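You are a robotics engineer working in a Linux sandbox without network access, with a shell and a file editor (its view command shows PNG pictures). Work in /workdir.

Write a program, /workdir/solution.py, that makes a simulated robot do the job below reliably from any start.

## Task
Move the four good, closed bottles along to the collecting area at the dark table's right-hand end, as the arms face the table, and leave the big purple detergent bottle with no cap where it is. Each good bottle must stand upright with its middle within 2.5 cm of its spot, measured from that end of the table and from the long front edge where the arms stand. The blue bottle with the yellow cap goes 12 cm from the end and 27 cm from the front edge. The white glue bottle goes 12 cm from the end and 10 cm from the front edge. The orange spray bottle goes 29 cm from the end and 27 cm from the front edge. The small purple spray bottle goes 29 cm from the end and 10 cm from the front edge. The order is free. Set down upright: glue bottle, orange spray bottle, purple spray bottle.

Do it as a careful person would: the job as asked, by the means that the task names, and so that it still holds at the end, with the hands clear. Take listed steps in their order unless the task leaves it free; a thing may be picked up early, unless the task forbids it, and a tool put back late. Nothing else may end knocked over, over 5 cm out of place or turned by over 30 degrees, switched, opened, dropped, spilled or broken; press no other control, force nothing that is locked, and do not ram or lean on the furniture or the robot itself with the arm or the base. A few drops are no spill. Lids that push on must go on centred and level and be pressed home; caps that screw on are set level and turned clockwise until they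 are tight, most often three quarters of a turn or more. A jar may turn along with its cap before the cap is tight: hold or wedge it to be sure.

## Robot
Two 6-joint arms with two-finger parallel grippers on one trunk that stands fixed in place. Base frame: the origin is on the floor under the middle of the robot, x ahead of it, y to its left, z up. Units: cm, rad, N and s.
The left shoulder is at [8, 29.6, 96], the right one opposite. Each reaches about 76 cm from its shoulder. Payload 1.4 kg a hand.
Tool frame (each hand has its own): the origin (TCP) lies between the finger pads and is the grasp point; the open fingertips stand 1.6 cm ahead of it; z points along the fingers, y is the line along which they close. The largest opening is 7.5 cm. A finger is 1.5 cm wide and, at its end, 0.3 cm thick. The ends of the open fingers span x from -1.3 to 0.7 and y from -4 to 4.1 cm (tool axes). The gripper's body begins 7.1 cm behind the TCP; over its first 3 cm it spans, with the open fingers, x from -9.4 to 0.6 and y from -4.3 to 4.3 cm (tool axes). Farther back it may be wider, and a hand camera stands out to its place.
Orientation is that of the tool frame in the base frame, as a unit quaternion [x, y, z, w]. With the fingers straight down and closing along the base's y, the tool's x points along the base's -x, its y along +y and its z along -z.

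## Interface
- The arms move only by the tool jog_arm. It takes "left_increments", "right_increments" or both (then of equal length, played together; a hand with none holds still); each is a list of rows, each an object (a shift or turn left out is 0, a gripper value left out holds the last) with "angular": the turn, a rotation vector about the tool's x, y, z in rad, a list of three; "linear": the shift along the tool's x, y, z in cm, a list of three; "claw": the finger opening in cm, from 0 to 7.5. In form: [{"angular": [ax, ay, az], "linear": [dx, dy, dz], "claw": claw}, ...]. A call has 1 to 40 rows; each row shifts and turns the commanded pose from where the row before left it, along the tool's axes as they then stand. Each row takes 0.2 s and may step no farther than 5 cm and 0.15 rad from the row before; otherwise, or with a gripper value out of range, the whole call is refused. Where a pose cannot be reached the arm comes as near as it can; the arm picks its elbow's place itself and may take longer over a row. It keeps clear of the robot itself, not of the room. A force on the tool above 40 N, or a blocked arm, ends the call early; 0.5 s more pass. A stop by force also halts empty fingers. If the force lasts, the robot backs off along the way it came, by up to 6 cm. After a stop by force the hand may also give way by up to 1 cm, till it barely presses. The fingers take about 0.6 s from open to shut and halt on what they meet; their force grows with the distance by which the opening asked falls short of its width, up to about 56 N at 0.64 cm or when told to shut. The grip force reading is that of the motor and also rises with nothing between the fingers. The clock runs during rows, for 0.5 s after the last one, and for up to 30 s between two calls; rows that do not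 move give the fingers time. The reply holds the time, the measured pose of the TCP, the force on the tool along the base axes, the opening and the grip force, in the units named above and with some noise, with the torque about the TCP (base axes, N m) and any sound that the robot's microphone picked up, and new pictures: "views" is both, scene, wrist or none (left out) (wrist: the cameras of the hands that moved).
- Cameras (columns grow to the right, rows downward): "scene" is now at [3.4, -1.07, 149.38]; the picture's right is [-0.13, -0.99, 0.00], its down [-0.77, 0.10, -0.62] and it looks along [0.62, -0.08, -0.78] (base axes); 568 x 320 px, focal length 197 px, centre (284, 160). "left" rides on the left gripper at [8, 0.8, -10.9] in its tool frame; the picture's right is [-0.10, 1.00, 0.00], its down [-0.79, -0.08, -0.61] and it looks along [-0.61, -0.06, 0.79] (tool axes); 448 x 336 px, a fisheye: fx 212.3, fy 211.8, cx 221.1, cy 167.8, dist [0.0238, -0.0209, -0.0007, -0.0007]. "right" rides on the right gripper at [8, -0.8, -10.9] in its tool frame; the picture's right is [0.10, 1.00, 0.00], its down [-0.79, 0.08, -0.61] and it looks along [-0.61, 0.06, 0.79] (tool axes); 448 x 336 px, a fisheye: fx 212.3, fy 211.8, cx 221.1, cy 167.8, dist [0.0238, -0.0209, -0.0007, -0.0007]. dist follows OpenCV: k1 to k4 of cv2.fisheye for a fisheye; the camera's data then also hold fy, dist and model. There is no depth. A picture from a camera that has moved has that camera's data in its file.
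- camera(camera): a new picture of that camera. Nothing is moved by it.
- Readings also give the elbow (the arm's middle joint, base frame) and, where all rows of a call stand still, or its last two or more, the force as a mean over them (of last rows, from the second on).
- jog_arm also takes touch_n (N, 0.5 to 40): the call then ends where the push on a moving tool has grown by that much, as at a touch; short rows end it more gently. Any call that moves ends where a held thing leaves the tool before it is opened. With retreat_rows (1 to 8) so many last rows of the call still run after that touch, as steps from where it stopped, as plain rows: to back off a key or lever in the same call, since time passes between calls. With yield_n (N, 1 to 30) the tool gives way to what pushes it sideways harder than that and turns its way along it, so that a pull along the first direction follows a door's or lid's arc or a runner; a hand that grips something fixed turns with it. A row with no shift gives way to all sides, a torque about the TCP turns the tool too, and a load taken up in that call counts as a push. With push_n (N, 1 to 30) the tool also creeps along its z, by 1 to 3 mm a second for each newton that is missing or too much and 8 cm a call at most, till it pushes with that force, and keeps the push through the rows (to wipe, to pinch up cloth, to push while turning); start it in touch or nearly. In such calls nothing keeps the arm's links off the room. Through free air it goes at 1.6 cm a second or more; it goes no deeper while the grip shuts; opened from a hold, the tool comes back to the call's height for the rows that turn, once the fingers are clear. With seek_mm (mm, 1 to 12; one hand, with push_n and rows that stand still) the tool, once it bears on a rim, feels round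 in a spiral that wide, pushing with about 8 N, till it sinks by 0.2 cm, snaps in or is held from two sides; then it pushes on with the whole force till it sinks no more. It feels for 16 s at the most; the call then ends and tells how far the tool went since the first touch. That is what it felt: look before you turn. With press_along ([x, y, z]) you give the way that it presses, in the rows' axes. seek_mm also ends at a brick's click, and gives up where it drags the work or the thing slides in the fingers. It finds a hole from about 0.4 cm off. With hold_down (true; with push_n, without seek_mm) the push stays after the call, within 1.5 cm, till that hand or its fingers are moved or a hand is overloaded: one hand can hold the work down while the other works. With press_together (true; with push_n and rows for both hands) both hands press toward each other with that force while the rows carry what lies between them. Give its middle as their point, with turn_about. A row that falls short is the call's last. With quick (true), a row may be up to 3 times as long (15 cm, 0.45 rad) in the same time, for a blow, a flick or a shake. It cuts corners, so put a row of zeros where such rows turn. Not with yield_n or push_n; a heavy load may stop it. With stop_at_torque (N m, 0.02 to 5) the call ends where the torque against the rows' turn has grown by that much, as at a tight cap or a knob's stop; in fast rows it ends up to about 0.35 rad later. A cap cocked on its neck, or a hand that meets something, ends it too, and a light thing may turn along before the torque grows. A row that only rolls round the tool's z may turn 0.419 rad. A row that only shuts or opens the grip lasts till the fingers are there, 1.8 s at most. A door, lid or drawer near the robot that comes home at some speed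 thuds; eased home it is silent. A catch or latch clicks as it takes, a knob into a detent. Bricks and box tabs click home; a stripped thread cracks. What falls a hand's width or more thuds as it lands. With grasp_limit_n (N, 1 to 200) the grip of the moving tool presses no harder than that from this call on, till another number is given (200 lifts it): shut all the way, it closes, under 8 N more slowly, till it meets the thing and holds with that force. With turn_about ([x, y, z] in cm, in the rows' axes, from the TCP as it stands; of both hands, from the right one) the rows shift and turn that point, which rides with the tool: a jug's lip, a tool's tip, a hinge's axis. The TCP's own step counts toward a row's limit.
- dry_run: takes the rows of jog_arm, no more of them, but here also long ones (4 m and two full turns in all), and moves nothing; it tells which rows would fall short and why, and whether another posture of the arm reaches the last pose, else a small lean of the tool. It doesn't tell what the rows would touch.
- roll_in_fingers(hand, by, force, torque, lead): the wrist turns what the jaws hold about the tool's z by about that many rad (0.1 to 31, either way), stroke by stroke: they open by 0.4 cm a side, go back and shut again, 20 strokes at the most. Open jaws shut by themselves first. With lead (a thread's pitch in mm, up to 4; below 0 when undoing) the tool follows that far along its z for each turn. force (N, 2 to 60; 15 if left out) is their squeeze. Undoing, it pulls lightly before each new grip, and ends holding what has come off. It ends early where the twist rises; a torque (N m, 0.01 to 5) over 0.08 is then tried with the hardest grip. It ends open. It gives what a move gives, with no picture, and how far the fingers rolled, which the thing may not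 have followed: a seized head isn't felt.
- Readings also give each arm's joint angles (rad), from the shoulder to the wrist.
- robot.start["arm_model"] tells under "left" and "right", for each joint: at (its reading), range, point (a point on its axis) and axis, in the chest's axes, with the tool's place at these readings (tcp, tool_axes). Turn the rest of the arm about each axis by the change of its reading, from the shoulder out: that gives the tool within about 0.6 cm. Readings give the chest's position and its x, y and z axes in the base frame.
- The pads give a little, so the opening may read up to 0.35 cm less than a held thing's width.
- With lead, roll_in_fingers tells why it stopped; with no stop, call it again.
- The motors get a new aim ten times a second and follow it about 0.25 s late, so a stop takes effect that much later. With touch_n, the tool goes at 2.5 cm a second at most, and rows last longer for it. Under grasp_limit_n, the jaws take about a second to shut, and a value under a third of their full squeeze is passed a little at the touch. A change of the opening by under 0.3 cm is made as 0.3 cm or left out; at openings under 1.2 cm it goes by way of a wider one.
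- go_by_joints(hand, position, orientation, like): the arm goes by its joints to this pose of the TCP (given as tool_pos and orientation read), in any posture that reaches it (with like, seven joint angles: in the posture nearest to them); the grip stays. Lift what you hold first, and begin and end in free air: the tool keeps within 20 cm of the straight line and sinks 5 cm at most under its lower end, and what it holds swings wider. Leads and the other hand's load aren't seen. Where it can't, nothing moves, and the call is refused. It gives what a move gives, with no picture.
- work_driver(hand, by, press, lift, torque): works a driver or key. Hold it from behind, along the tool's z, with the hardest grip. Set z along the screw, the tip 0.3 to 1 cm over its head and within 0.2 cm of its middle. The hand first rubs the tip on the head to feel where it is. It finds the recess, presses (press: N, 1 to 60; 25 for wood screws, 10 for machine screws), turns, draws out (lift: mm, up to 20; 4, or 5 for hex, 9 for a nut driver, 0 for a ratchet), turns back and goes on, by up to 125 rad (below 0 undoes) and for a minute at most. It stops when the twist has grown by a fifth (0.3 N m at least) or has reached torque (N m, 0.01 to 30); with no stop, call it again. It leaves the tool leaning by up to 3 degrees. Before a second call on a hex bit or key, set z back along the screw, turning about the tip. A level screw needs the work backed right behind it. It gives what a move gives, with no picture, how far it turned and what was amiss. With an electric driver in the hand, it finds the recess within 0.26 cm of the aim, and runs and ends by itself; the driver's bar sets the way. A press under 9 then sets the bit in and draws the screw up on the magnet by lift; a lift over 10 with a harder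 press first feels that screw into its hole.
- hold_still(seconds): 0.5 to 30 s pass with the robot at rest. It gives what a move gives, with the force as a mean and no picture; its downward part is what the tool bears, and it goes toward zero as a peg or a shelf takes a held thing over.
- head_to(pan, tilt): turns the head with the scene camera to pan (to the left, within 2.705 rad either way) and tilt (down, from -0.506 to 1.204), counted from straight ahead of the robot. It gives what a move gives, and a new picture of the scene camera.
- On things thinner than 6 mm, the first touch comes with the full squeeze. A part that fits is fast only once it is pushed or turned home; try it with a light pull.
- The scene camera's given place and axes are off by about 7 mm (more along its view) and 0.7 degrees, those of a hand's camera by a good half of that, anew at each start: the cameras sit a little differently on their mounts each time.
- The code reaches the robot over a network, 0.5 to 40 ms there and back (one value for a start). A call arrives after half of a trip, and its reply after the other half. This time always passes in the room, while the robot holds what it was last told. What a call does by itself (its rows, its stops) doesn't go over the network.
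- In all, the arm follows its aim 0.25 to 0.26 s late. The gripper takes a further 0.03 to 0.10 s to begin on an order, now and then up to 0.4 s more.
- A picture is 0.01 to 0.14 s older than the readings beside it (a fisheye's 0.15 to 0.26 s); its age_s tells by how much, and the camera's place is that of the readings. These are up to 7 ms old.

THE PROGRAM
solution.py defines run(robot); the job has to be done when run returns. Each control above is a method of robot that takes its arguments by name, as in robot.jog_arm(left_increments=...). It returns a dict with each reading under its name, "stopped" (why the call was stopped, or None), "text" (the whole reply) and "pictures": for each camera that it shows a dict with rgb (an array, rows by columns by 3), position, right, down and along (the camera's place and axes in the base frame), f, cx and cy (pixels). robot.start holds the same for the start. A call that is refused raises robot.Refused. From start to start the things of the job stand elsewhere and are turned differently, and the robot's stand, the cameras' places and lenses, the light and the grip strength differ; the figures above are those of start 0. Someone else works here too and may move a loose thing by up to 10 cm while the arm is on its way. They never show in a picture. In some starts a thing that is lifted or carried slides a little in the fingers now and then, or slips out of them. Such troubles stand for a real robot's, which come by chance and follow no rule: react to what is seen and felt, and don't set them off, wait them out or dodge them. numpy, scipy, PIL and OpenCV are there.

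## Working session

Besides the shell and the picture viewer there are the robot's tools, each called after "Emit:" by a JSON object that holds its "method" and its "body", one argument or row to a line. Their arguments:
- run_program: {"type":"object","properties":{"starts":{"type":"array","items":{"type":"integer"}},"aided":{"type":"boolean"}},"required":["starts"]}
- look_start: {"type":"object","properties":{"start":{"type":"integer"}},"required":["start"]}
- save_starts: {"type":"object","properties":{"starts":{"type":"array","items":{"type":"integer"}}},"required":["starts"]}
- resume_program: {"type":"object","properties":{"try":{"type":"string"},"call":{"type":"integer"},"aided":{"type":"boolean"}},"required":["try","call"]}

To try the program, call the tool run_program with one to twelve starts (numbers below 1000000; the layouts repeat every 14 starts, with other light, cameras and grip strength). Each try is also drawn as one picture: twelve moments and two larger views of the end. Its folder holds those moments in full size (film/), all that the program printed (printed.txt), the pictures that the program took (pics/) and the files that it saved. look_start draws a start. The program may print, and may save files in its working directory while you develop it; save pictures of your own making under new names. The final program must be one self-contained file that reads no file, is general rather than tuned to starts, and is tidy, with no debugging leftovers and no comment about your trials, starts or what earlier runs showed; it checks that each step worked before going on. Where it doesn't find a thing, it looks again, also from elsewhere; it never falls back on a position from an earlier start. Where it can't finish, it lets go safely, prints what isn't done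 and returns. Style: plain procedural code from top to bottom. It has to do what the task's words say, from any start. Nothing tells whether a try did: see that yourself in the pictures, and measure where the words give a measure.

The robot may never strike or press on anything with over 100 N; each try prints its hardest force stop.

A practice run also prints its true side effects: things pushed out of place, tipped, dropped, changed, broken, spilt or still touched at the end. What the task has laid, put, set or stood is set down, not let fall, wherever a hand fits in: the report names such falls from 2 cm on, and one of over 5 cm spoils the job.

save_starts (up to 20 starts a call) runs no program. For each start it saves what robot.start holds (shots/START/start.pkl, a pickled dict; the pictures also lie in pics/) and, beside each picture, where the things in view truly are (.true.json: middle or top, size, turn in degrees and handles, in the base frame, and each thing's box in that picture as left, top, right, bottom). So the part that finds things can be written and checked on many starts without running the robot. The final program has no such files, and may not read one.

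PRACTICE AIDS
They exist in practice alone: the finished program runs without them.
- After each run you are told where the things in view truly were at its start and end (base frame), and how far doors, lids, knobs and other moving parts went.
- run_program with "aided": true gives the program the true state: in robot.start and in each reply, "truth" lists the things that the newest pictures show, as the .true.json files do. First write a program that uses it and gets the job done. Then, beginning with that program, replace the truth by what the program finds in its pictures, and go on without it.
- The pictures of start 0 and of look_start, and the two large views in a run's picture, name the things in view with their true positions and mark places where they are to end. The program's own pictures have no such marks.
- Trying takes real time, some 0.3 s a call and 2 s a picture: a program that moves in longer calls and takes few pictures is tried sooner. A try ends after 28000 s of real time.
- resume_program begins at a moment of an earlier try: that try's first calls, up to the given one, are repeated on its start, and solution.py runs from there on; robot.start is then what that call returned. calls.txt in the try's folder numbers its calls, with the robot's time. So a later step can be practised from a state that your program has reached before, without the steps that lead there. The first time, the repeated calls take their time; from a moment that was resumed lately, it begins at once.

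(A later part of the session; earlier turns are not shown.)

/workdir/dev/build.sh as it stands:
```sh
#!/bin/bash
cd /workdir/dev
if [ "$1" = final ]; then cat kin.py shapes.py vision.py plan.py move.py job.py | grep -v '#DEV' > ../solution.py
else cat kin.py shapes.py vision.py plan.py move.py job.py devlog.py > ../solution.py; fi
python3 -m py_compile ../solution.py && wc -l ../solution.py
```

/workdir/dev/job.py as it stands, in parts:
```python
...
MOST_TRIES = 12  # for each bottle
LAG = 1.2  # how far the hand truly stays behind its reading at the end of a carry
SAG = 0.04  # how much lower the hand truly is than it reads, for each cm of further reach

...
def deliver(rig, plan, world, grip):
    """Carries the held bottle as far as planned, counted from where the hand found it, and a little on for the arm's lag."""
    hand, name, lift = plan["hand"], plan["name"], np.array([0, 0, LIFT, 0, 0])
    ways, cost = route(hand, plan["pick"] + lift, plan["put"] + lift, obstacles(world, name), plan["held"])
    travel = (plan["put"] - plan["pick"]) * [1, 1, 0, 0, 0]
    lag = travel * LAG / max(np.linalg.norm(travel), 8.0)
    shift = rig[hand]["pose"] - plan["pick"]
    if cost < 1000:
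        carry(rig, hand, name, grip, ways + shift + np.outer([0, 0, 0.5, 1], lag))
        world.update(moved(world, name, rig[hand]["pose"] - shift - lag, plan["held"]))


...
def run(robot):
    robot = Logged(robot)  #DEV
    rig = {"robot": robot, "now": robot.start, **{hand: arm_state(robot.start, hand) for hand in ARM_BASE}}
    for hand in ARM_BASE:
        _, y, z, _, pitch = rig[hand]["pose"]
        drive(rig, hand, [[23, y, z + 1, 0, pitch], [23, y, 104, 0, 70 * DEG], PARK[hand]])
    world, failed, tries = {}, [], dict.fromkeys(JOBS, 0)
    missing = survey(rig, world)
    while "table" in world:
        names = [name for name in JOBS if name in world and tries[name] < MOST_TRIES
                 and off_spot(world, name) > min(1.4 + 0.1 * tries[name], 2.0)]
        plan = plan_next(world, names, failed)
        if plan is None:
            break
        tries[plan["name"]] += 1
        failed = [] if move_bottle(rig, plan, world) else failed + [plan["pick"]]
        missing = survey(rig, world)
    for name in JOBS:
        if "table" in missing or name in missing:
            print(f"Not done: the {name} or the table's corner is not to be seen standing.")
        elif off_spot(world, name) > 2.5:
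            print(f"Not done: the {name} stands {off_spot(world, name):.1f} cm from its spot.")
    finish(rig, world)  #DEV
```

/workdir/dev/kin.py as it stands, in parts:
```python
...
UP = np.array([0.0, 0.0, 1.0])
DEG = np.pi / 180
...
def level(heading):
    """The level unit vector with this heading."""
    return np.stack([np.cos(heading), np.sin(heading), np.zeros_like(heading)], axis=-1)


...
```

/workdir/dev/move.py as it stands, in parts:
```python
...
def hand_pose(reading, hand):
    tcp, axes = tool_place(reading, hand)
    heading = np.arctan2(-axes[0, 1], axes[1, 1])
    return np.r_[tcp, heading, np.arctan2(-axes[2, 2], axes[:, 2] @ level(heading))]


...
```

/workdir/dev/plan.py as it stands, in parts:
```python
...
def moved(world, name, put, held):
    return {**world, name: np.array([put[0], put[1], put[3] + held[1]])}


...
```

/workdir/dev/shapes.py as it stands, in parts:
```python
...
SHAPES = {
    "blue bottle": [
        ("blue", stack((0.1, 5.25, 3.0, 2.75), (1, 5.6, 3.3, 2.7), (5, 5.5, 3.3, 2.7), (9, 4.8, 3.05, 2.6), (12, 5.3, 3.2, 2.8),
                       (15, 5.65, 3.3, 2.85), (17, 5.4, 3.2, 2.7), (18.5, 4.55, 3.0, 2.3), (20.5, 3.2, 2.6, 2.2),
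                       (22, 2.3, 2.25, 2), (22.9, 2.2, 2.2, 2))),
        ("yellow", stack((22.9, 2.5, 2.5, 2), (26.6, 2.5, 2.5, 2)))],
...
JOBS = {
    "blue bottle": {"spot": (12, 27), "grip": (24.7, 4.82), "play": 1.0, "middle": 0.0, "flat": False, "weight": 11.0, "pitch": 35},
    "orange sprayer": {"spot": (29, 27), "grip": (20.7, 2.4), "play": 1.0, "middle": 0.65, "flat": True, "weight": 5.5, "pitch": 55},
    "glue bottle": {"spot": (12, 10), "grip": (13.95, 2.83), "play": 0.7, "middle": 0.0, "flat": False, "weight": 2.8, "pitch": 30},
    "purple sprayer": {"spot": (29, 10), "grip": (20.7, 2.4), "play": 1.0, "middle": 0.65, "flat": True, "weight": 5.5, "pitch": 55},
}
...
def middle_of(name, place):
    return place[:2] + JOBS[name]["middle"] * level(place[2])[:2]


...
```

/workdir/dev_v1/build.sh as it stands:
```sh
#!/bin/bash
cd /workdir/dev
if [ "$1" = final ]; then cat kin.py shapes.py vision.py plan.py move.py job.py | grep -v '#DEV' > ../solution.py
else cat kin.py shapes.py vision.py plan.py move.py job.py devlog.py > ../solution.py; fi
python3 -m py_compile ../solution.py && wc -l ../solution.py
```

```bash
cd /workdir && cat > dev/t9.py <<'E'
exec(open('/workdir/dev/lib.py').read())
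np.set_printoptions(precision=1)
R={}
for run in sorted(sum([glob.glob(f'runs/{a}*/log.pkl') for a in sys.argv[1:]],[])):
    L=pickle.load(open(run,'rb')); P=None
    for e in L:
        if e['tag']=='plan': P=e['plan']; W=e['world']; n=e['name']; t0=np.array(e['T'][n]['centre'][:2]); dn=None; held=None
        if e['tag']=='held': held=e
        if e['tag']=='closed': cl=e
        if e['tag']=='down': dn=e
        if e['tag']=='seen' and P and dn and e['name']==n:
            want=middle_of(n,moved(W,n,P['put'],P['held'])[n]); got=middle_of(n,e['place'])
            M=Rotation.from_rotvec(P['put'][3]*UP).as_matrix()[:2,:2]; h=P['hand']
            tr=(P['put']-P['pick'])[:2]
            hp=hand_pose(held['now'],h)-held['arm']['pose']; cp=hand_pose(cl['now'],h)-cl['arm']['pose']
            R.setdefault((n[:2],h[0],np.linalg.norm(tr)>6),[]).append((got-want)@M)
            print(n[:2],h[0],'long ' if np.linalg.norm(tr)>6 else 'short',run[9:16],f"p{P['put'][4]/DEG:2.0f}",'travel',tr@M,'err',(got-want)@M,'held r-w',hp[:2]@M,f"pitch r-w {cp[4]/DEG:.1f}>{hp[4]/DEG:.1f}",'tilt',held['T'][n]['tilt'],dn['T'][n]['tilt'],f"L{held['arm']['load']:.1f}")
            P=None
for k in sorted(R): print('~',k,len(R[k]),np.mean(R[k],0),np.std(R[k],0))
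E
python3 dev/t9.py 010 | LC_ALL=C sort
```

```text
bl l long  start69 p 5 travel [-14.2 -22.3] err [ 0.1 -0.1] held r-w [0.3 0.2] pitch r-w 0.5>-0.0 tilt 2 2 L10.6
bl r long  start56 p 5 travel [  7.4 -45.9] err [-0.1  0.2] held r-w [0.  0.1] pitch r-w -0.4>-0.2 tilt 0 1 L10.5
bl r long  start58 p15 travel [ 11.3 -34.9] err [-0.5 -0. ] held r-w [0.  0.2] pitch r-w -0.5>-0.7 tilt 0 0 L9.9
bl r long  start60 p 0 travel [  7.  -49.2] err [0.7 2. ] held r-w [0.5 0.1] pitch r-w -0.2>-0.5 tilt 3 3 L11.2
bl r long  start62 p15 travel [ -3.2 -27.1] err [ 1.9 -1. ] held r-w [ 0.8 -0.1] pitch r-w -0.3>-0.6 tilt 1 2 L11.5
bl r long  start64 p15 travel [ 10.8 -44.6] err [2.  1.1] held r-w [0.6 0.3] pitch r-w -0.2>-1.0 tilt 1 3 L11.6
bl r long  start65 p 0 travel [ -4.4 -30. ] err [ 1.5 -1.3] held r-w [0.8 0.2] pitch r-w -0.2>-0.6 tilt 0 1 L11.6
bl r long  start67 p15 travel [  2.  -15.5] err [ 0.5 -1.5] held r-w [-0.3  0.1] pitch r-w 0.4>0.4 tilt 1 1 L10.0
bl r long  start69 p15 travel [ 12.  -20.6] err [0.7 0.1] held r-w [-0.1 -0.1] pitch r-w -0.4>-0.3 tilt 1 0 L9.5
bl r short start60 p15 travel [-0.7 -2. ] err [0.7 0.6] held r-w [0.6 0.1] pitch r-w -0.5>-0.8 tilt 2 2 L10.4
bl r short start62 p15 travel [-1.9  1. ] err [ 0.9 -0.8] held r-w [ 0.8 -0.3] pitch r-w -0.6>-0.5 tilt 0 2 L11.0
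bl r short start64 p15 travel [-1.6 -0.3] err [1.4 0.1] held r-w [0.8 0.2] pitch r-w 0.2>-0.0 tilt 1 2 L11.0
bl r short start64 p15 travel [-2.  -1.1] err [1.6 0.3] held r-w [0.8 0.3] pitch r-w -0.5>-0.4 tilt 0 2 L11.0
bl r short start65 p15 travel [-1.4  0.7] err [ 1.2 -1.1] held r-w [ 0.8 -0.2] pitch r-w -0.8>-0.8 tilt 1 2 L11.4
bl r short start65 p15 travel [-1.5  1.3] err [ 1.4 -0.7] held r-w [ 0.8 -0.2] pitch r-w -0.4>-0.3 tilt 0 2 L11.5
bl r short start67 p15 travel [-0.6  1.5] err [ 0.5 -0.4] held r-w [ 0.5 -0.2] pitch r-w -0.0>-0.8 tilt 2 1 L11.5
gl r long  start56 p25 travel [  1.8 -48.9] err [0.1 0.3] held r-w [0.5 0.2] pitch r-w -0.1>-0.3 tilt 0 1 L3.3
gl r long  start58 p25 travel [ -3.  -44.9] err [0.2 0.3] held r-w [0.7 0.3] pitch r-w 0.1>-0.8 tilt 2 2 L3.6
gl r long  start60 p25 travel [-13.3 -38.5] err [ 1.  -1.5] held r-w [ 0.4 -0. ] pitch r-w -0.1>-0.3 tilt 1 1 L3.1
gl r long  start62 p25 travel [-14.5 -24.3] err [ 0.9 -0.3] held r-w [ 0.6 -0. ] pitch r-w -0.4>-0.1 tilt 3 3 L2.7
gl r long  start64 p25 travel [  4.7 -46. ] err [-0.   0.6] held r-w [0.4 0.2] pitch r-w -0.2>-0.4 tilt 0 0 L2.9
gl r long  start65 p25 travel [ -2.8 -47.1] err [ 1.7 -2.4] held r-w [0.9 0.1] pitch r-w 0.2>-0.5 tilt 2 2 L3.3
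gl r long  start67 p25 travel [ -0.8 -37.6] err [ 1.  -2.3] held r-w [ 0.6 -0.1] pitch r-w -0.2>-0.6 tilt 1 1 L3.4
gl r long  start69 p25 travel [ -5. -30.] err [ 0.2 -0.7] held r-w [0.6 0. ] pitch r-w -0.6>-0.4 tilt 0 0 L2.6
gl r short start60 p25 travel [-1.6  0.8] err [0.3 0.8] held r-w [ 0.4 -0.1] pitch r-w -0.4>-0.6 tilt 5 5 L2.3
gl r short start65 p25 travel [-1.9  2.3] err [0.3 0.2] held r-w [0.6 0.2] pitch r-w 0.2>-0.8 tilt 1 1 L2.8
gl r short start67 p25 travel [-1.1  2.2] err [0.3 0.5] held r-w [0.7 0.1] pitch r-w -0.5>-0.9 tilt 0 0 L2.9
or l long  start56 p 0 travel [ 29.7 -35.8] err [-0.5 -1. ] held r-w [-0.1  0.5] pitch r-w 0.3>-0.0 tilt 3 3 L4.8
or l long  start58 p10 travel [ 33.4 -22.7] err [-0.3  0.2] held r-w [-0.3  0.4] pitch r-w 0.3>0.2 tilt 3 2 L4.9
or l long  start60 p15 travel [ 40.5 -20.9] err [ 0.  -0.5] held r-w [-0.1  0.4] pitch r-w 0.6>-0.4 tilt 5 4 L4.9
or l long  start64 p 0 travel [13. -2.] err [1.4 0.4] held r-w [-0.3 -0.1] pitch r-w 0.4>-0.3 tilt 2 2 L6.2
or l long  start64 p25 travel [ 31.3 -24.8] err [0.1 1.4] held r-w [-0.2  0.5] pitch r-w 0.0>0.4 tilt 1 1 L5.1
or l long  start65 p15 travel [ 29.4 -27.7] err [ 1.4 -1.7] held r-w [-1.3  0.5] pitch r-w -0.4>-0.2 tilt 4 3 L5.5
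or l long  start67 p 0 travel [ 46.3 -16. ] err [0.4 1.4] held r-w [-0.3  0.5] pitch r-w 0.0>-0.7 tilt 2 3 L5.1
or l long  start69 p 0 travel [27.3 -7. ] err [1.3 1.1] held r-w [-0.2  0.5] pitch r-w 0.0>-0.7 tilt 3 3 L5.4
or l short start65 p 0 travel [-1.7  1.5] err [-0.1 -0.9] held r-w [0.3 0.1] pitch r-w -0.1>-1.0 tilt 1 2 L5.8
or l short start67 p 0 travel [-0.7 -1.4] err [0.1 0.6] held r-w [ 0.1 -0. ] pitch r-w 0.5>-0.3 tilt 2 3 L5.2
or l short start69 p 0 travel [-1.3 -1.1] err [-0.2  0.8] held r-w [0.  0.2] pitch r-w -0.4>-0.0 tilt 2 2 L5.1
or r long  start62 p 5 travel [ -5.1 -22.5] err [-0.1  0. ] held r-w [ 0.2 -0.1] pitch r-w 0.2>0.2 tilt 2 2 L5.2
pu l long  start56 p30 travel [ 33.8 -29.4] err [-0.4 -1.2] held r-w [-0.2  0.6] pitch r-w 0.2>-0.7 tilt 3 2 L5.5
pu l long  start58 p25 travel [ 27.  -28.2] err [-0.8  0.5] held r-w [0.  0.2] pitch r-w 0.2>-0.7 tilt 2 2 L5.5
pu l long  start60 p40 travel [ 34.8 -32.3] err [ 0.  -0.4] held r-w [-0.2  0.2] pitch r-w -0.3>0.4 tilt 4 3 L4.1
pu l long  start64 p25 travel [ 38.9 -32.7] err [0.1 0.5] held r-w [-0.4 -0.1] pitch r-w 0.3>0.4 tilt 2 1 L4.9
pu l long  start65 p25 travel [ 31.5 -30.5] err [ 2.2 -1.7] held r-w [-0.1  0.1] pitch r-w -0.1>-0.0 tilt 6 3 L5.5
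pu l long  start67 p25 travel [ 31.1 -32.9] err [1.8 1.6] held r-w [-0.1  0.5] pitch r-w -0.2>0.1 tilt 3 3 L4.6
pu l short start65 p25 travel [-2.1  1.9] err [-0.3 -0.6] held r-w [0.8 0.1] pitch r-w -0.4>-1.6 tilt 3 2 L6.4
pu l short start67 p30 travel [-1.7 -1.8] err [0.5 0.8] held r-w [0.6 0. ] pitch r-w -0.3>-0.4 tilt 2 3 L5.9
pu r long  start62 p25 travel [-14.5 -16.7] err [0.4 0.5] held r-w [0.7 0.1] pitch r-w -0.2>-0.0 tilt 2 2 L5.5
pu r long  start69 p 0 travel [-16.7 -20.9] err [-0.2  1.2] held r-w [0.6 0.2] pitch r-w -0.4>-0.4 tilt 2 3 L5.6
~ ('bl', 'l', np.True_) 1 [ 0.1 -0.1] [0. 0.]
~ ('bl', 'r', np.False_) 7 [ 1.1 -0.3] [0.4 0.6]
~ ('bl', 'r', np.True_) 8 [ 0.8 -0.1] [0.8 1.1]
~ ('gl', 'r', np.False_) 3 [0.3 0.5] [0.  0.3]
~ ('gl', 'r', np.True_) 8 [ 0.6 -0.8] [0.6 1.1]
~ ('or', 'l', np.False_) 3 [-0.1  0.2] [0.1 0.8]
~ ('or', 'l', np.True_) 8 [0.5 0.2] [0.7 1.1]
~ ('or', 'r', np.True_) 1 [-0.1  0. ] [0. 0.]
~ ('pu', 'l', np.False_) 2 [0.1 0.1] [0.4 0.7]
~ ('pu', 'l', np.True_) 6 [ 0.5 -0.1] [1.1 1.1]
~ ('pu', 'r', np.True_) 2 [0.1 0.9] [0.3 0.4]
```

```bash
cd /workdir && python3 - <<'E'
def sub(f,a,b):
    s=open(f).read(); assert s.count(a)==1,(f,a); open(f,'w').write(s.replace(a,b))
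j='dev/job.py'
sub(j,'''    travel = (plan["put"] - plan["pick"]) * [1, 1, 0, 0, 0]
    lag = travel * LAG / max(np.linalg.norm(travel), 8.0)
''','''    travel = (plan["put"] - plan["pick"]) * [1, 1, 0, 0, 0]
    extra = travel * LAG / max(np.linalg.norm(travel), 4.0) - CREEP * JOBS[name]["weight"] * np.r_[level(plan["put"][3]), 0, 0]
''')
sub(j,"np.outer([0, 0, 0.5, 1], lag)","np.outer([0, 0, 0.5, 1], extra)")
sub(j,"- shift - lag,","- shift - extra,")
sub(j,"LAG = 1.2  # how far the hand truly stays behind its reading at the end of a carry\n","LAG = 1.1  # how far the soft arm stays behind at the end of a carry\nCREEP = 0.065  # how far a bottle comes down beyond its aim, for each N of its weight\n")
sub(j,"and a little on for the arm's lag.","allowing for the arm's softness.")
sub(j,"min(1.4 + 0.1 * tries[name], 2.0)","min(1.3 + 0.1 * tries[name], 1.9)")
E
dev/build.sh
```

```text
928 ../solution.py
```

Emit:
{"method": "run_program", "body": {
  "starts": [71,73,75,77,80,82,101,104,108,111,112,114],
  "aided": true
}}

```text
start 71: the program ran to its end; ended at 330 s after 194 calls; force stops 0; side effects: none; picture: runs/011_start71/film.png
truly, at the start (base frame, cm): fabric softener middle [52.0, 23.4, 93.1], turned -90.0 degrees; table right end top [53.5, -19.0, 80.0], turned -90.0 degrees; glue bottle middle [42.5, 28.9, 88.7], turned 179.0 degrees; stain spray bottle middle [57.1, 39.5, 91.2], turned -90.0 degrees; linen spray bottle middle [43.4, 42.1, 91.2], turned -90.0 degrees; linen spray bottle trigger middle [43.4, 45.2, 98.0], turned to -0.0 degrees (shut 0.0, open 20.0); lid middle [52.0, 23.4, 104.8], turned -90.0 degrees; stain spray bottle trigger middle [57.1, 42.6, 98.0], turned to -0.0 degrees (shut 0.0, open 20.0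); chevron reflector middle [65.4, 17.0, 80.0], its own corners [[62.7, 20.8, 80.0], [62.7, 13.2, 80.0], [69.0, 17.0, 80.0], [69.0, 17.0, 80.0]], 100% lying open; laundry detergent middle [54.0, 61.5, 94.1], turned -90.0 degrees
truly, at the end (base frame, cm): fabric softener middle [60.9, -26.7, 93.2], turned -134.0 degrees; table right end top [53.5, -19.0, 80.0], turned -90.0 degrees; glue bottle middle [45.0, -26.8, 88.8], turned 92.0 degrees; stain spray bottle middle [62.2, -9.6, 91.2], turned 144.0 degrees; linen spray bottle middle [44.6, -9.2, 91.2], turned 133.0 degrees; laundry detergent middle [54.0, 61.5, 94.1], turned -90.0 degrees; lid middle [61.0, -26.7, 104.9], turned -134.0 degrees
truly, parts that move: linen spray bottle trigger turns from 0 (shut) to 20 (open) degrees: -0 at the start, -0 to -0 on the way, -0 at the end; stain spray bottle trigger turns from 0 (shut) to 20 (open) degrees: -0 at the start, -0 to -0 on the way, -0 at the end
TRIES  | bl/r c ok | or/l c ok | gl/l c ok | pu/l c ok | pu/l off1.8 c ok
seen {'bl': [-0.1, -0.6], 'or': [0.8, -0.2], 'gl': [1.1, -0.7], 'pu': [0.4, 0.2]}
true {'bl': [-0.1, -0.7], 'or': [1.2, -0.6], 'gl': [1.0, -0.8], 'pu': [0.6, -0.2]} tilt [0, 0, 0, 0]

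start 73: the program ran to its end; ended at 503 s after 309 calls; force stops 0; side effects: none; picture: runs/011_start73/film.png
truly, at the start (base frame, cm): fabric softener middle [62.5, 13.9, 93.1], turned -90.0 degrees; table right end top [58.5, -19.0, 80.0], turned -90.0 degrees; glue bottle middle [45.9, 14.4, 88.7], turned -136.0 degrees; stain spray bottle middle [59.5, 40.6, 91.2], turned -90.0 degrees; linen spray bottle middle [45.2, 42.2, 91.2], turned -90.0 degrees; linen spray bottle trigger middle [45.2, 45.3, 98.0], turned to -0.0 degrees (shut 0.0, open 20.0); stain spray bottle trigger middle [59.5, 43.7, 98.0], turned to -0.0 degrees (shut 0.0, open 20.0); lid middle [62.5, 13.9, 104.8], turned -90.0 degrees; chevron reflector middle [70.4, 17.0, 80.0], its own corners [[67.7, 20.8, 80.0], [67.7, 13.2, 80.0], [74.0, 17.0, 80.0], [74.0, 17.0, 80.0]], 100% lying open; laundry detergent middle [59.0, 59.2, 94.1], turned -90.0 degrees
truly, at the end (base frame, cm): fabric softener middle [66.4, -26.4, 93.2], turned -123.0 degrees; table right end top [58.5, -19.0, 80.0], turned -90.0 degrees; glue bottle middle [49.2, -24.3, 88.8], turned -180.0 degrees; stain spray bottle middle [66.0, -8.2, 91.2], turned 146.0 degrees; linen spray bottle middle [49.3, -8.3, 91.2], turned 131.0 degrees; laundry detergent middle [59.0, 59.2, 94.1], turned -90.0 degrees; linen spray bottle trigger middle [51.3, -10.6, 98.0], turned to -0.0 degrees (shut 0.0, open 20.0); lid middle [66.4, -26.4, 104.9], turned -123.0 degrees
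truly, parts that move: linen spray bottle trigger turns from 0 (shut) to 20 (open) degrees: -0 at the start, -0 to -0 on the way, -0 at the end; stain spray bottle trigger turns from 0 (shut) to 20 (open) degrees: -0 at the start, -0 to -0 on the way, -0 at the end
TRIES  | bl/r c ok | or/l c lost | bl/r off1.7 c ok | or/l c lost | or/l c ok | gl/r c lost | gl/r c ok | pu/l c ok | pu/l off1.6 c ok
seen {'bl': [-0.1, -0.5], 'or': [-0.7, 0.3], 'gl': [0.3, 1.3], 'pu': [0.2, 0.1]}
true {'bl': [0.4, -0.4], 'or': [0.0, 0.8], 'gl': [0.2, 1.7], 'pu': [0.3, 0.7]} tilt [0, 0, 0, 0]

start 75: the program ran to its end; ended at 256 s after 150 calls; force stops 0; side effects: none; picture: runs/011_start75/film.png
truly, at the start (base frame, cm): fabric softener middle [69.2, 4.4, 93.1], turned -90.0 degrees; table right end top [53.5, -19.0, 80.0], turned -90.0 degrees; glue bottle middle [41.9, 5.5, 88.7], turned 71.0 degrees; stain spray bottle middle [57.4, 14.2, 91.2], turned -90.0 degrees; linen spray bottle middle [42.4, 19.1, 91.2], turned -90.0 degrees; linen spray bottle trigger middle [42.4, 22.2, 98.0], turned to -0.0 degrees (shut 0.0, open 20.0); laundry detergent middle [54.0, 38.4, 94.1], turned -90.0 degrees; stain spray bottle trigger middle [57.4, 17.3, 98.0], turned to -0.0 degrees (shut 0.0, open 20.0); chevron reflector middle [65.4, 17.0, 80.0], its own corners [[62.7, 20.8, 80.0], [62.7, 13.2, 80.0], [69.0, 17.0, 80.0], [69.0, 17.0, 80.0]], 100% lying open; lid middle [69.2, 4.4, 104.8], turned -90.0 degrees
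truly, at the end (base frame, cm): fabric softener middle [60.9, -26.6, 93.1], turned -113.0 degrees; table right end top [53.5, -19.0, 80.0], turned -90.0 degrees; glue bottle middle [43.8, -26.5, 88.8], turned 51.0 degrees; stain spray bottle middle [60.6, -9.4, 91.2], turned -148.0 degrees; linen spray bottle middle [43.0, -10.0, 91.2], turned -145.0 degrees; laundry detergent middle [54.0, 38.4, 94.1], turned -90.0 degrees; lid middle [60.9, -26.6, 104.8], turned -113.0 degrees; linen spray bottle trigger middle [45.5, -8.3, 98.0], turned to -0.0 degrees (shut 0.0, open 20.0)
truly, parts that move: linen spray bottle trigger turns from 0 (shut) to 20 (open) degrees: -0 at the start, -0 to -0 on the way, -0 at the end; stain spray bottle trigger turns from 0 (shut) to 20 (open) degrees: -0 at the start, -0 to -0 on the way, -0 at the end
TRIES  | bl/r c ok | or/r c ok | gl/r c ok | pu/r c ok
seen {'bl': [0.2, -0.3], 'or': [-0.2, -0.1], 'gl': [0.2, -0.9], 'pu': [-1.1, -0.8]}
true {'bl': [-0.1, -0.6], 'or': [-0.4, -0.4], 'gl': [-0.2, -0.5], 'pu': [-1.0, -1.0]} tilt [0, 0, 0, 0]

start 77: the program ran to its end; ended at 292 s after 172 calls; force stops 0; side effects: none; picture: runs/011_start77/film.png
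truly, at the start (base frame, cm): fabric softener middle [49.7, 23.8, 93.1], turned -90.0 degrees; table right end top [53.5, -19.0, 80.0], turned -90.0 degrees; glue bottle middle [41.1, 27.2, 88.7], turned 102.0 degrees; stain spray bottle middle [55.5, 43.0, 91.2], turned -90.0 degrees; linen spray bottle middle [42.8, 42.4, 91.2], turned -90.0 degrees; lid middle [49.7, 23.8, 104.8], turned -90.0 degrees; linen spray bottle trigger middle [42.8, 45.5, 98.0], turned to -0.0 degrees (shut 0.0, open 20.0); stain spray bottle trigger middle [55.5, 46.1, 98.0], turned to -0.0 degrees (shut 0.0, open 20.0); chevron reflector middle [65.4, 17.0, 80.0], its own corners [[62.7, 20.8, 80.0], [62.7, 13.2, 80.0], [69.0, 17.0, 80.0], [69.0, 17.0, 80.0]], 100% lying open; laundry detergent middle [54.0, 59.0, 94.1], turned -90.0 degrees
truly, at the end (base frame, cm): fabric softener middle [61.1, -26.3, 93.1], turned -135.0 degrees; table right end top [53.5, -19.0, 80.0], turned -90.0 degrees; glue bottle middle [43.8, -25.8, 88.8], turned 71.0 degrees; stain spray bottle middle [60.0, -8.0, 91.2], turned 146.0 degrees; linen spray bottle middle [43.0, -8.2, 91.2], turned 137.0 degrees; laundry detergent middle [54.0, 59.0, 94.1], turned -90.0 degrees; lid middle [61.1, -26.3, 104.8], turned -135.0 degrees
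truly, parts that move: linen spray bottle trigger turns from 0 (shut) to 20 (open) degrees: -0 at the start, -0 to -0 on the way, -0 at the end; stain spray bottle trigger turns from 0 (shut) to 20 (open) degrees: -0 at the start, -0 to -0 on the way, -0 at the end
TRIES  | bl/r c ok | or/l c ok | gl/r c ok | pu/l c ok
seen {'bl': [0.1, -0.1], 'or': [-0.9, 0.8], 'gl': [0.3, -0.1], 'pu': [-1.0, 0.6]}
true {'bl': [0.1, -0.3], 'or': [-1.0, 1.0], 'gl': [-0.2, 0.2], 'pu': [-1.0, 0.8]} tilt [0, 0, 0, 0]

start 80: the program ran to its end; ended at 283 s after 163 calls; force stops 0; side effects: none; picture: runs/011_start80/film.png
truly, at the start (base frame, cm): fabric softener middle [62.6, 11.8, 93.1], turned -90.0 degrees; table right end top [58.5, -19.0, 80.0], turned -90.0 degrees; glue bottle middle [49.6, 22.6, 88.7], turned 3.0 degrees; stain spray bottle middle [59.0, 34.9, 91.2], turned -90.0 degrees; linen spray bottle middle [49.2, 33.0, 91.2], turned -90.0 degrees; linen spray bottle trigger middle [49.2, 36.1, 98.0], turned to -0.0 degrees (shut 0.0, open 20.0); stain spray bottle trigger middle [59.0, 38.0, 98.0], turned to -0.0 degrees (shut 0.0, open 20.0); lid middle [62.6, 11.8, 104.8], turned -90.0 degrees; laundry detergent middle [59.0, 58.4, 94.1], turned -90.0 degrees
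truly, at the end (base frame, cm): fabric softener middle [66.0, -26.9, 93.1], turned -124.0 degrees; table right end top [58.5, -19.0, 80.0], turned -90.0 degrees; glue bottle middle [47.5, -26.3, 88.8], turned -48.0 degrees; stain spray bottle middle [65.8, -9.4, 91.2], turned 140.0 degrees; linen spray bottle middle [48.8, -9.4, 91.2], turned 136.0 degrees; laundry detergent middle [59.0, 58.4, 94.1], turned -90.0 degrees; linen spray bottle trigger middle [51.0, -11.5, 98.0], turned to -0.0 degrees (shut 0.0, open 20.0); lid middle [66.0, -26.9, 104.8], turned -124.0 degrees
truly, parts that move: linen spray bottle trigger turns from 0 (shut) to 20 (open) degrees: -0 at the start, -0 to -0 on the way, -0 at the end; stain spray bottle trigger turns from 0 (shut) to 20 (open) degrees: -0 at the start, -0 to -0 on the way, -0 at the end
TRIES  | bl/r c ok | gl/r c ok | pu/l c ok | or/l c ok
seen {'bl': [0.2, -0.8], 'or': [-0.1, -0.0], 'gl': [-0.9, -0.5], 'pu': [-0.1, -0.2]}
true {'bl': [0.0, -0.9], 'or': [-0.2, -0.4], 'gl': [-1.5, -0.3], 'pu': [-0.2, -0.4]} tilt [0, 0, 0, 0]

start 82: the program ran to its end; ended at 492 s after 289 calls; force stops 0; side effects: none; picture: runs/011_start82/film.png
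truly, at the start (base frame, cm): fabric softener middle [54.6, 8.8, 93.1], turned -90.0 degrees; table right end top [53.5, -19.0, 80.0], turned -90.0 degrees; glue bottle middle [43.3, 7.2, 88.7], turned 33.0 degrees; stain spray bottle middle [52.7, 35.6, 91.2], turned -90.0 degrees; linen spray bottle middle [41.6, 33.7, 91.2], turned -90.0 degrees; linen spray bottle trigger middle [41.6, 36.8, 98.0], turned to -0.0 degrees (shut 0.0, open 20.0); lid middle [54.6, 8.8, 104.8], turned -90.0 degrees; chevron reflector middle [65.4, 17.0, 80.0], its own corners [[62.7, 20.8, 80.0], [62.7, 13.2, 80.0], [69.0, 17.0, 80.0], [69.0, 17.0, 80.0]], 100% lying open; laundry detergent middle [54.0, 52.7, 94.1], turned -90.0 degrees
truly, at the end (base frame, cm): fabric softener middle [61.3, -25.4, 93.2], turned -124.0 degrees; table right end top [53.5, -19.0, 80.0], turned -90.0 degrees; glue bottle middle [43.0, -25.0, 88.8], turned 15.0 degrees; stain spray bottle middle [62.0, -10.0, 91.2], turned 174.0 degrees; linen spray bottle middle [43.5, -10.0, 91.2], turned 135.0 degrees; laundry detergent middle [54.0, 52.7, 94.1], turned -90.0 degrees; linen spray bottle trigger middle [45.6, -12.2, 98.0], turned to -0.0 degrees (shut 0.0, open 20.0); lid middle [61.3, -25.4, 104.8], turned -124.0 degrees
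truly, parts that move: linen spray bottle trigger turns from 0 (shut) to 20 (open) degrees: -0 at the start, -0 to -0 on the way, -0 at the end; stain spray bottle trigger turns from 0 (shut) to 20 (open) degrees: -0 at the start, -0 to -0 on the way, -0 at the end
TRIES  | bl/r c ok | or/l c lost | or/l c ok | or/r off1.8 c ok | gl/r c ok | pu/l c early | pu/l c ok | pu/l off1.6 c lost | pu/l off1.8 c ok
seen {'bl': [0.3, 0.5], 'or': [0.9, -1.2], 'gl': [-0.7, 0.8], 'pu': [-0.4, -1.2]}
true {'bl': [0.3, 0.6], 'or': [1.0, -1.0], 'gl': [-1.0, 1.0], 'pu': [-0.5, -1.0]} tilt [0, 0, 0, 0]

start 101: the program ran to its end; ended at 324 s after 196 calls; force stops 0; side effects: none; picture: runs/011_start101/film.png
truly, at the start (base frame, cm): fabric softener middle [62.5, 13.9, 93.1], turned -90.0 degrees; table right end top [58.5, -19.0, 80.0], turned -90.0 degrees; glue bottle middle [45.9, 14.4, 88.7], turned -136.0 degrees; stain spray bottle middle [59.5, 40.6, 91.2], turned -90.0 degrees; linen spray bottle middle [45.2, 42.2, 91.2], turned -90.0 degrees; linen spray bottle trigger middle [45.2, 45.3, 98.0], turned to -0.0 degrees (shut 0.0, open 20.0); stain spray bottle trigger middle [59.5, 43.7, 98.0], turned to -0.0 degrees (shut 0.0, open 20.0); lid middle [62.5, 13.9, 104.8], turned -90.0 degrees; chevron reflector middle [70.4, 17.0, 80.0], its own corners [[67.7, 20.8, 80.0], [67.7, 13.2, 80.0], [74.0, 17.0, 80.0], [74.0, 17.0, 80.0]], 100% lying open; laundry detergent middle [59.0, 59.2, 94.1], turned -90.0 degrees
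truly, at the end (base frame, cm): fabric softener middle [66.4, -26.5, 93.2], turned -124.0 degrees; table right end top [58.5, -19.0, 80.0], turned -90.0 degrees; glue bottle middle [48.2, -27.0, 88.7], turned 180.0 degrees; stain spray bottle middle [66.5, -9.8, 91.2], turned 158.0 degrees; linen spray bottle middle [49.6, -9.0, 91.2], turned 135.0 degrees; laundry detergent middle [59.0, 59.2, 94.1], turned -90.0 degrees; linen spray bottle trigger middle [51.8, -11.1, 98.0], turned to -0.0 degrees (shut 0.0, open 20.0); lid middle [66.4, -26.5, 104.9], turned -124.0 degrees
truly, parts that move: linen spray bottle trigger turns from 0 (shut) to 20 (open) degrees: -0 at the start, -0 to -0 on the way, -0 at the end; stain spray bottle trigger turns from 0 (shut) to 20 (open) degrees: -0 at the start, -0 to -0 on the way, -0 at the end
TRIES  | bl/r c ok | or/l c ok | or/r off1.4 c ok | gl/r c ok | pu/l c ok
seen {'bl': [0.8, -0.2], 'or': [0.2, 0.3], 'gl': [-0.2, -0.9], 'pu': [0.8, 0.9]}
true {'bl': [0.4, -0.5], 'or': [0.5, -0.8], 'gl': [-0.8, -1.0], 'pu': [0.6, 0.0]} tilt [0, 0, 0, 0]

start 104: the program ran to its end; ended at 300 s after 169 calls; force stops 0; side effects: none; picture: runs/011_start104/film.png
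truly, at the start (base frame, cm): fabric softener middle [60.2, 6.4, 93.1], turned -90.0 degrees; table right end top [53.5, -14.0, 80.0], turned -90.0 degrees; glue bottle middle [42.9, 7.3, 88.7], turned -148.0 degrees; stain spray bottle middle [51.7, 18.0, 91.2], turned -90.0 degrees; linen spray bottle middle [42.3, 18.6, 91.2], turned -90.0 degrees; linen spray bottle trigger middle [42.3, 21.7, 98.0], turned to -0.0 degrees (shut 0.0, open 20.0); laundry detergent middle [54.0, 36.0, 94.1], turned -90.0 degrees; stain spray bottle trigger middle [51.7, 21.1, 98.0], turned to -0.0 degrees (shut 0.0, open 20.0); chevron reflector middle [65.4, 22.0, 80.0], its own corners [[62.7, 25.8, 80.0], [62.7, 18.2, 80.0], [69.0, 22.0, 80.0], [69.0, 22.0, 80.0]], 100% lying open; lid middle [60.2, 6.4, 104.8], turned -90.0 degrees
truly, at the end (base frame, cm): fabric softener middle [61.3, -21.8, 93.2], turned -114.0 degrees; table right end top [53.5, -14.0, 80.0], turned -90.0 degrees; glue bottle middle [43.6, -21.6, 88.7], turned 166.0 degrees; stain spray bottle middle [60.3, -3.5, 91.2], turned -143.0 degrees; linen spray bottle middle [43.6, -3.9, 91.2], turned -135.0 degrees; laundry detergent middle [54.0, 36.0, 94.1], turned -90.0 degrees; lid middle [61.3, -21.8, 104.8], turned -114.0 degrees
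truly, parts that move: linen spray bottle trigger turns from 0 (shut) to 20 (open) degrees: -0 at the start, -0 to -0 on the way, -0 at the end; stain spray bottle trigger turns from 0 (shut) to 20 (open) degrees: -0 at the start, -0 to -0 on the way, -0 at the end
TRIES  | bl/r c ok | or/r c ok | gl/r c ok | pu/r c lost | pu/r c ok
seen {'bl': [0.5, -0.6], 'or': [-0.6, 0.7], 'gl': [-0.1, -0.6], 'pu': [-0.4, 0.4]}
true {'bl': [0.3, -0.8], 'or': [-0.7, 0.5], 'gl': [-0.4, -0.6], 'pu': [-0.4, 0.1]} tilt [0, 0, 0, 0]

start 108: the program ran to its end; ended at 289 s after 168 calls; force stops 0; side effects: none; picture: runs/011_start108/film.png
truly, at the start (base frame, cm): fabric softener middle [62.6, 11.8, 93.1], turned -90.0 degrees; table right end top [58.5, -19.0, 80.0], turned -90.0 degrees; glue bottle middle [49.6, 22.6, 88.7], turned 3.0 degrees; stain spray bottle middle [59.0, 34.9, 91.2], turned -90.0 degrees; linen spray bottle middle [49.2, 33.0, 91.2], turned -90.0 degrees; linen spray bottle trigger middle [49.2, 36.1, 98.0], turned to -0.0 degrees (shut 0.0, open 20.0); stain spray bottle trigger middle [59.0, 38.0, 98.0], turned to -0.0 degrees (shut 0.0, open 20.0); lid middle [62.6, 11.8, 104.8], turned -90.0 degrees; laundry detergent middle [59.0, 58.4, 94.1], turned -90.0 degrees
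truly, at the end (base frame, cm): fabric softener middle [66.3, -26.2, 93.1], turned -122.0 degrees; table right end top [58.5, -19.0, 80.0], turned -90.0 degrees; glue bottle middle [48.5, -27.1, 88.8], turned -48.0 degrees; stain spray bottle middle [65.2, -8.8, 91.2], turned 137.0 degrees; linen spray bottle middle [49.5, -9.4, 91.2], turned 138.0 degrees; laundry detergent middle [59.0, 58.4, 94.1], turned -90.0 degrees; linen spray bottle trigger middle [51.8, -11.5, 98.0], turned to -0.0 degrees (shut 0.0, open 20.0); lid middle [66.3, -26.2, 104.8], turned -122.0 degrees
truly, parts that move: linen spray bottle trigger turns from 0 (shut) to 20 (open) degrees: -0 at the start, -0 to -0 on the way, -0 at the end; stain spray bottle trigger turns from 0 (shut) to 20 (open) degrees: -0 at the start, -0 to -0 on the way, -0 at the end
TRIES  | bl/r c ok | gl/r c ok | pu/l c ok | or/l c ok
seen {'bl': [0.4, 0.1], 'or': [-0.7, 0.7], 'gl': [-0.2, -0.9], 'pu': [0.6, 0.1]}
true {'bl': [0.3, -0.2], 'or': [-0.8, 0.2], 'gl': [-0.5, -1.1], 'pu': [0.5, -0.4]} tilt [0, 0, 0, 0]

start 111: the program ran to its end; ended at 397 s after 229 calls; force stops 0; side effects: none; picture: runs/011_start111/film.png
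truly, at the start (base frame, cm): fabric softener middle [73.2, 7.2, 93.1], turned -90.0 degrees; table right end top [58.5, -14.0, 80.0], turned -90.0 degrees; glue bottle middle [46.6, 9.2, 88.7], turned -178.0 degrees; stain spray bottle middle [62.2, 25.0, 91.2], turned -90.0 degrees; linen spray bottle middle [48.8, 22.8, 91.2], turned -90.0 degrees; laundry detergent middle [59.0, 42.8, 94.1], turned -90.0 degrees; chevron reflector middle [70.4, 22.0, 80.0], its own corners [[67.7, 25.8, 80.0], [67.7, 18.2, 80.0], [74.0, 22.0, 80.0], [74.0, 22.0, 80.0]], 100% lying open
truly, at the end (base frame, cm): fabric softener middle [65.9, -21.6, 93.2], turned -151.0 degrees; table right end top [58.5, -14.0, 80.0], turned -90.0 degrees; glue bottle middle [49.3, -21.5, 88.7], turned 151.0 degrees; stain spray bottle middle [66.2, -4.8, 91.2], turned 115.0 degrees; linen spray bottle middle [48.2, -3.7, 91.2], turned -136.0 degrees; laundry detergent middle [59.0, 42.8, 94.1], turned -90.0 degrees
truly, parts that move: linen spray bottle trigger turns from 0 (shut) to 20 (open) degrees: -0 at the start, -0 to -0 on the way, -0 at the end; stain spray bottle trigger turns from 0 (shut) to 20 (open) degrees: -0 at the start, -0 to -0 on the way, -0 at the end
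TRIES  | bl/l c ok | bl/r c ok | gl/r c ok | pu/r c ok | or/l c ok | or/l off2.0 c ok
seen {'bl': [0.2, -0.5], 'or': [0.1, -0.2], 'gl': [0.9, -0.7], 'pu': [-0.7, 0.4]}
true {'bl': [-0.1, -0.6], 'or': [0.2, -0.8], 'gl': [0.3, -0.5], 'pu': [-0.8, 0.3]} tilt [0, 0, 0, 0]

start 112: the program ran to its end; ended at 480 s after 289 calls; force stops 0; side effects: none; picture: runs/011_start112/film.png
truly, at the start (base frame, cm): fabric softener middle [58.2, 15.8, 93.1], turned -90.0 degrees; table right end top [58.5, -24.0, 80.0], turned -90.0 degrees; glue bottle middle [46.6, 18.8, 88.7], turned 30.0 degrees; stain spray bottle middle [61.9, 34.8, 91.2], turned -90.0 degrees; linen spray bottle middle [45.0, 33.0, 91.2], turned -90.0 degrees; linen spray bottle trigger middle [45.0, 36.1, 98.0], turned to -0.0 degrees (shut 0.0, open 20.0); lid middle [58.2, 15.8, 104.8], turned -90.0 degrees; stain spray bottle trigger middle [61.9, 37.9, 98.0], turned to -0.0 degrees (shut 0.0, open 20.0); laundry detergent middle [59.0, 51.0, 94.1], turned -90.0 degrees; chevron reflector middle [70.4, 12.0, 80.0], its own corners [[67.7, 15.8, 80.0], [67.7, 8.2, 80.0], [74.0, 12.0, 80.0], [74.0, 12.0, 80.0]], 100% lying open
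truly, at the end (base frame, cm): fabric softener middle [65.9, -31.2, 93.2], turned -131.0 degrees; table right end top [58.5, -24.0, 80.0], turned -90.0 degrees; glue bottle middle [49.2, -31.2, 88.8], turned -24.0 degrees; stain spray bottle middle [65.9, -15.6, 91.2], turned -175.0 degrees; linen spray bottle middle [48.2, -15.1, 91.2], turned 135.0 degrees; linen spray bottle trigger middle [50.3, -17.3, 98.0], turned to -0.0 degrees (shut 0.0, open 20.0); laundry detergent middle [59.0, 51.0, 94.1], turned -90.0 degrees; lid middle [65.9, -31.2, 104.9], turned -131.0 degrees
truly, parts that move: linen spray bottle trigger turns from 0 (shut) to 20 (open) degrees: -0 at the start, -0 to -0 on the way, -0 at the end; stain spray bottle trigger turns from 0 (shut) to 20 (open) degrees: -0 at the start, -0 to -0 on the way, -0 at the end
TRIES  | bl/r c ok | gl/r c ok | or/l c early | or/r c ok | pu/l c lost | pu/l c ok | pu/l off1.7 c lost | pu/l off2.6 c ok
seen {'bl': [0.2, -0.1], 'or': [-0.5, -1.3], 'gl': [0.6, -0.3], 'pu': [-0.7, -0.8]}
true {'bl': [-0.1, -0.2], 'or': [-0.1, -1.6], 'gl': [0.2, -0.2], 'pu': [-0.8, -1.1]} tilt [0, 0, 0, 0]

start 114: the program ran to its end; ended at 354 s after 196 calls; force stops 0; side effects: none; picture: runs/011_start114/film.png
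truly, at the start (base frame, cm): fabric softener middle [51.8, 8.7, 93.1], turned -90.0 degrees; table right end top [58.5, -19.0, 80.0], turned -90.0 degrees; glue bottle middle [47.2, 19.9, 88.7], turned 2.0 degrees; stain spray bottle middle [59.8, 33.5, 91.2], turned -90.0 degrees; linen spray bottle middle [47.4, 32.6, 91.2], turned -90.0 degrees; linen spray bottle trigger middle [47.4, 35.7, 98.0], turned to -0.0 degrees (shut 0.0, open 20.0); stain spray bottle trigger middle [59.8, 36.6, 98.0], turned to -0.0 degrees (shut 0.0, open 20.0); laundry detergent middle [59.0, 48.7, 94.1], turned -90.0 degrees; lid middle [51.8, 8.7, 104.8], turned -90.0 degrees; chevron reflector middle [70.4, 17.0, 80.0], its own corners [[67.7, 20.8, 80.0], [67.7, 13.2, 80.0], [74.0, 17.0, 80.0], [74.0, 17.0, 80.0]], 100% lying open
truly, at the end (base frame, cm): fabric softener middle [65.1, -27.2, 93.1], turned -126.0 degrees; table right end top [58.5, -19.0, 80.0], turned -90.0 degrees; glue bottle middle [48.7, -27.0, 88.7], turned -50.0 degrees; stain spray bottle middle [65.3, -9.7, 91.2], turned 132.0 degrees; linen spray bottle middle [48.7, -9.3, 91.2], turned 138.0 degrees; laundry detergent middle [59.0, 48.7, 94.1], turned -90.0 degrees; linen spray bottle trigger middle [50.9, -11.4, 98.0], turned to -0.0 degrees (shut 0.0, open 20.0); lid middle [65.1, -27.2, 104.8], turned -126.0 degrees
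truly, parts that move: linen spray bottle trigger turns from 0 (shut) to 20 (open) degrees: -0 at the start, -0 to -0 on the way, -0 at the end; stain spray bottle trigger turns from 0 (shut) to 20 (open) degrees: -0 at the start, -0 to -0 on the way, -0 at the end
TRIES  | bl/r c ok | gl/r c ok | pu/l c ok | or/l c ok | or/l off1.5 c ok
seen {'bl': [-0.6, -1.0], 'or': [-0.6, 0.1], 'gl': [0.1, -0.9], 'pu': [-0.2, 0.3]}
true {'bl': [-0.9, -1.2], 'or': [-0.7, -0.7], 'gl': [-0.3, -1.0], 'pu': [-0.3, -0.3]} tilt [0, 0, 0, 0]
```

```bash
cd /workdir && cat > dev/margins.py <<'E'
exec(open('/workdir/dev/lib.py').read())
np.set_printoptions(precision=1)
for run in sorted(sum([glob.glob(f'runs/{a}*/log.pkl') for a in sys.argv[1:]],[])):
    L=pickle.load(open(run,'rb')); mm={}; prev=None; cur=None; notes=[]; feet=[]; views=0; surveys=0; holding=False; jump=0
    for e in L:
        T=e['T']; k=e['tag']
        if 'match' in e and k!='changes':
            key=('S'+e['name'][:2]) if k=='seen' else {'d11':'far','d6':'far','d2':'near','d0':'near'}.get(k,k)
            mm[key]=min(mm.get(key,9),e['match'])
        if k=='plan': cur=e['name']; holding=False
        if k=='closed': holding=True
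        pos={n:np.array(T[n]['centre'][:2]) for n in SHAPES if n in T}
        if prev:
            for m in pos:
                if m in prev and (m!=cur or not holding) and np.linalg.norm(pos[m]-prev[m])>.25: notes.append(f"moved {m[:2]}{pos[m]-prev[m]}@{e['call']}{k}")
        prev=pos
        if k=='held' and cur in T: feet.append(T[cur]['foot_top_z'][0]-80)
        if k in('down','early') and T[cur]['foot_top_z'][0]-80>.3: notes.append(f"high{T[cur]['foot_top_z'][0]-80:.1f}@{e['call']}")
    print(run[5:-8],' '.join(f"{k}{v:.2f}" for k,v in mm.items()),f"foot {min(feet):.1f}..{max(feet):.1f}" if feet else '',*notes)
E
python3 dev/margins.py 010 011; grep -h '!!' runs/01[01]*/details.txt | cut -c1-150
```

```text
010_start56 Sta0.79 Sbl0.70 Sgl0.78 Sor0.68 Spu0.66 Sde0.56 far0.69 near0.63 closed0.79 held0.58 foot 1.1..3.2
010_start58 Sta0.87 Sbl0.68 Sgl0.74 Sor0.55 Spu0.63 Sde0.58 far0.70 near0.68 closed0.76 held0.73 foot 1.1..2.1
010_start60 Sta1.06 Sbl0.61 Sgl0.81 Sor0.73 Spu0.68 Sde0.53 far0.65 near0.64 closed0.51 held0.36 foot 0.7..2.7
010_start62 Sta1.18 Sbl0.75 Sgl0.71 Sor0.63 Spu0.70 Sde0.55 far0.70 near0.74 closed0.82 held0.74 foot 1.2..2.4
010_start64 Sta0.78 Sbl0.61 Sgl0.78 Sor0.66 Spu0.65 Sde0.55 far0.79 near0.69 closed0.82 held0.76 foot 0.9..3.0
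010_start65 Sta1.07 Sbl0.76 Sgl0.83 Sor0.68 Spu0.65 Sde0.53 far0.74 near0.64 closed0.67 held0.68 foot 1.1..3.8
010_start67 Sta0.83 Sbl0.67 Sgl0.72 Sor0.53 Spu0.55 Sde0.47 far0.50 near0.39 closed0.38 held0.31 foot 1.2..3.7
010_start69 Sta0.82 Sbl0.76 Sgl0.72 Sor0.58 Spu0.65 Sde0.64 far0.72 near0.58 closed0.58 held0.57 foot 1.0..2.4
011_start101 Sta0.72 Sbl0.67 Sgl0.65 Sor0.61 Spu0.48 Sde0.51 far0.66 near0.61 closed0.65 held0.59 foot 1.3..2.8
011_start104 Sta1.15 Sbl0.78 Sgl0.75 Sor0.69 Spu0.72 Sde0.64 far0.73 near0.70 closed0.70 held0.71 foot 1.1..2.3
011_start108 Sta0.73 Sbl0.78 Sgl0.75 Sor0.58 Spu0.62 Sde0.69 far0.80 near0.69 closed0.66 held0.65 foot 1.3..2.9
011_start111 Sta0.65 Sbl0.71 Sgl0.72 Sor0.55 Spu0.55 Sde0.72 far0.69 near0.60 closed0.71 held0.64 foot 1.3..2.5
011_start112 Sta0.83 Sbl0.72 Sgl0.72 Sor0.59 Spu0.55 Sde0.56 far0.70 near0.68 closed0.73 held0.67 foot 1.0..2.7
011_start114 Sta0.83 Sbl0.72 Sgl0.71 Sor0.60 Spu0.53 Sde0.57 far0.70 near0.66 closed0.78 held0.76 foot 1.4..2.6
011_start71 Sta1.11 Sbl0.81 Sgl0.85 Sor0.65 Spu0.59 Sde0.56 far0.67 near0.58 closed0.51 held0.50 foot 1.2..3.1
011_start73 Sta0.73 Sbl0.59 Sgl0.72 Sor0.59 Spu0.53 Sde0.47 far0.66 near0.69 closed0.63 held0.59 foot 1.0..2.6
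011_start75 Sta0.98 Sbl0.72 Sgl0.69 Sor0.57 Spu0.63 Sde0.73 far0.60 near0.72 closed0.77 held0.72 foot 1.0..2.0
011_start77 Sta1.05 Sbl0.66 Sgl0.83 Sor0.66 Spu0.58 Sde0.52 far0.70 near0.70 closed0.57 held0.60 foot 1.4..2.6
011_start80 Sta0.79 Sbl0.74 Sgl0.72 Sor0.50 Spu0.57 Sde0.73 far0.70 near0.62 closed0.71 held0.62 foot 0.9..2.6
011_start82 Sta1.01 Sbl0.58 Sgl0.71 Sor0.59 Spu0.53 Sde0.56 far0.71 near0.74 closed0.75 held0.75 foot 0.6..2.4
  !! call 131 stopped in row 14 (right hand): the held thing left the tool; the commanded pose is now the measured one []
  !! call 189 stopped in row 8 (left hand): the held thing left the tool; the commanded pose is now the measured one []
  !! call 253 stopped in row 13 (left hand): the held thing left the tool; the commanded pose is now the measured one []
  !! call 62 stopped in row 9 (left hand): the held thing left the tool; the commanded pose is now the measured one []
  !! call 121 stopped in row 8 (left hand): the held thing left the tool; the commanded pose is now the measured one []
  !! call 190 stopped in row 10 (right hand): the held thing left the tool; the commanded pose is now the measured one []
  !! call 59 stopped in row 11 (left hand): the held thing left the tool; the commanded pose is now the measured one []
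  !! call 252 stopped in row 14 (left hand): the held thing left the tool; the commanded pose is now the measured one []
```

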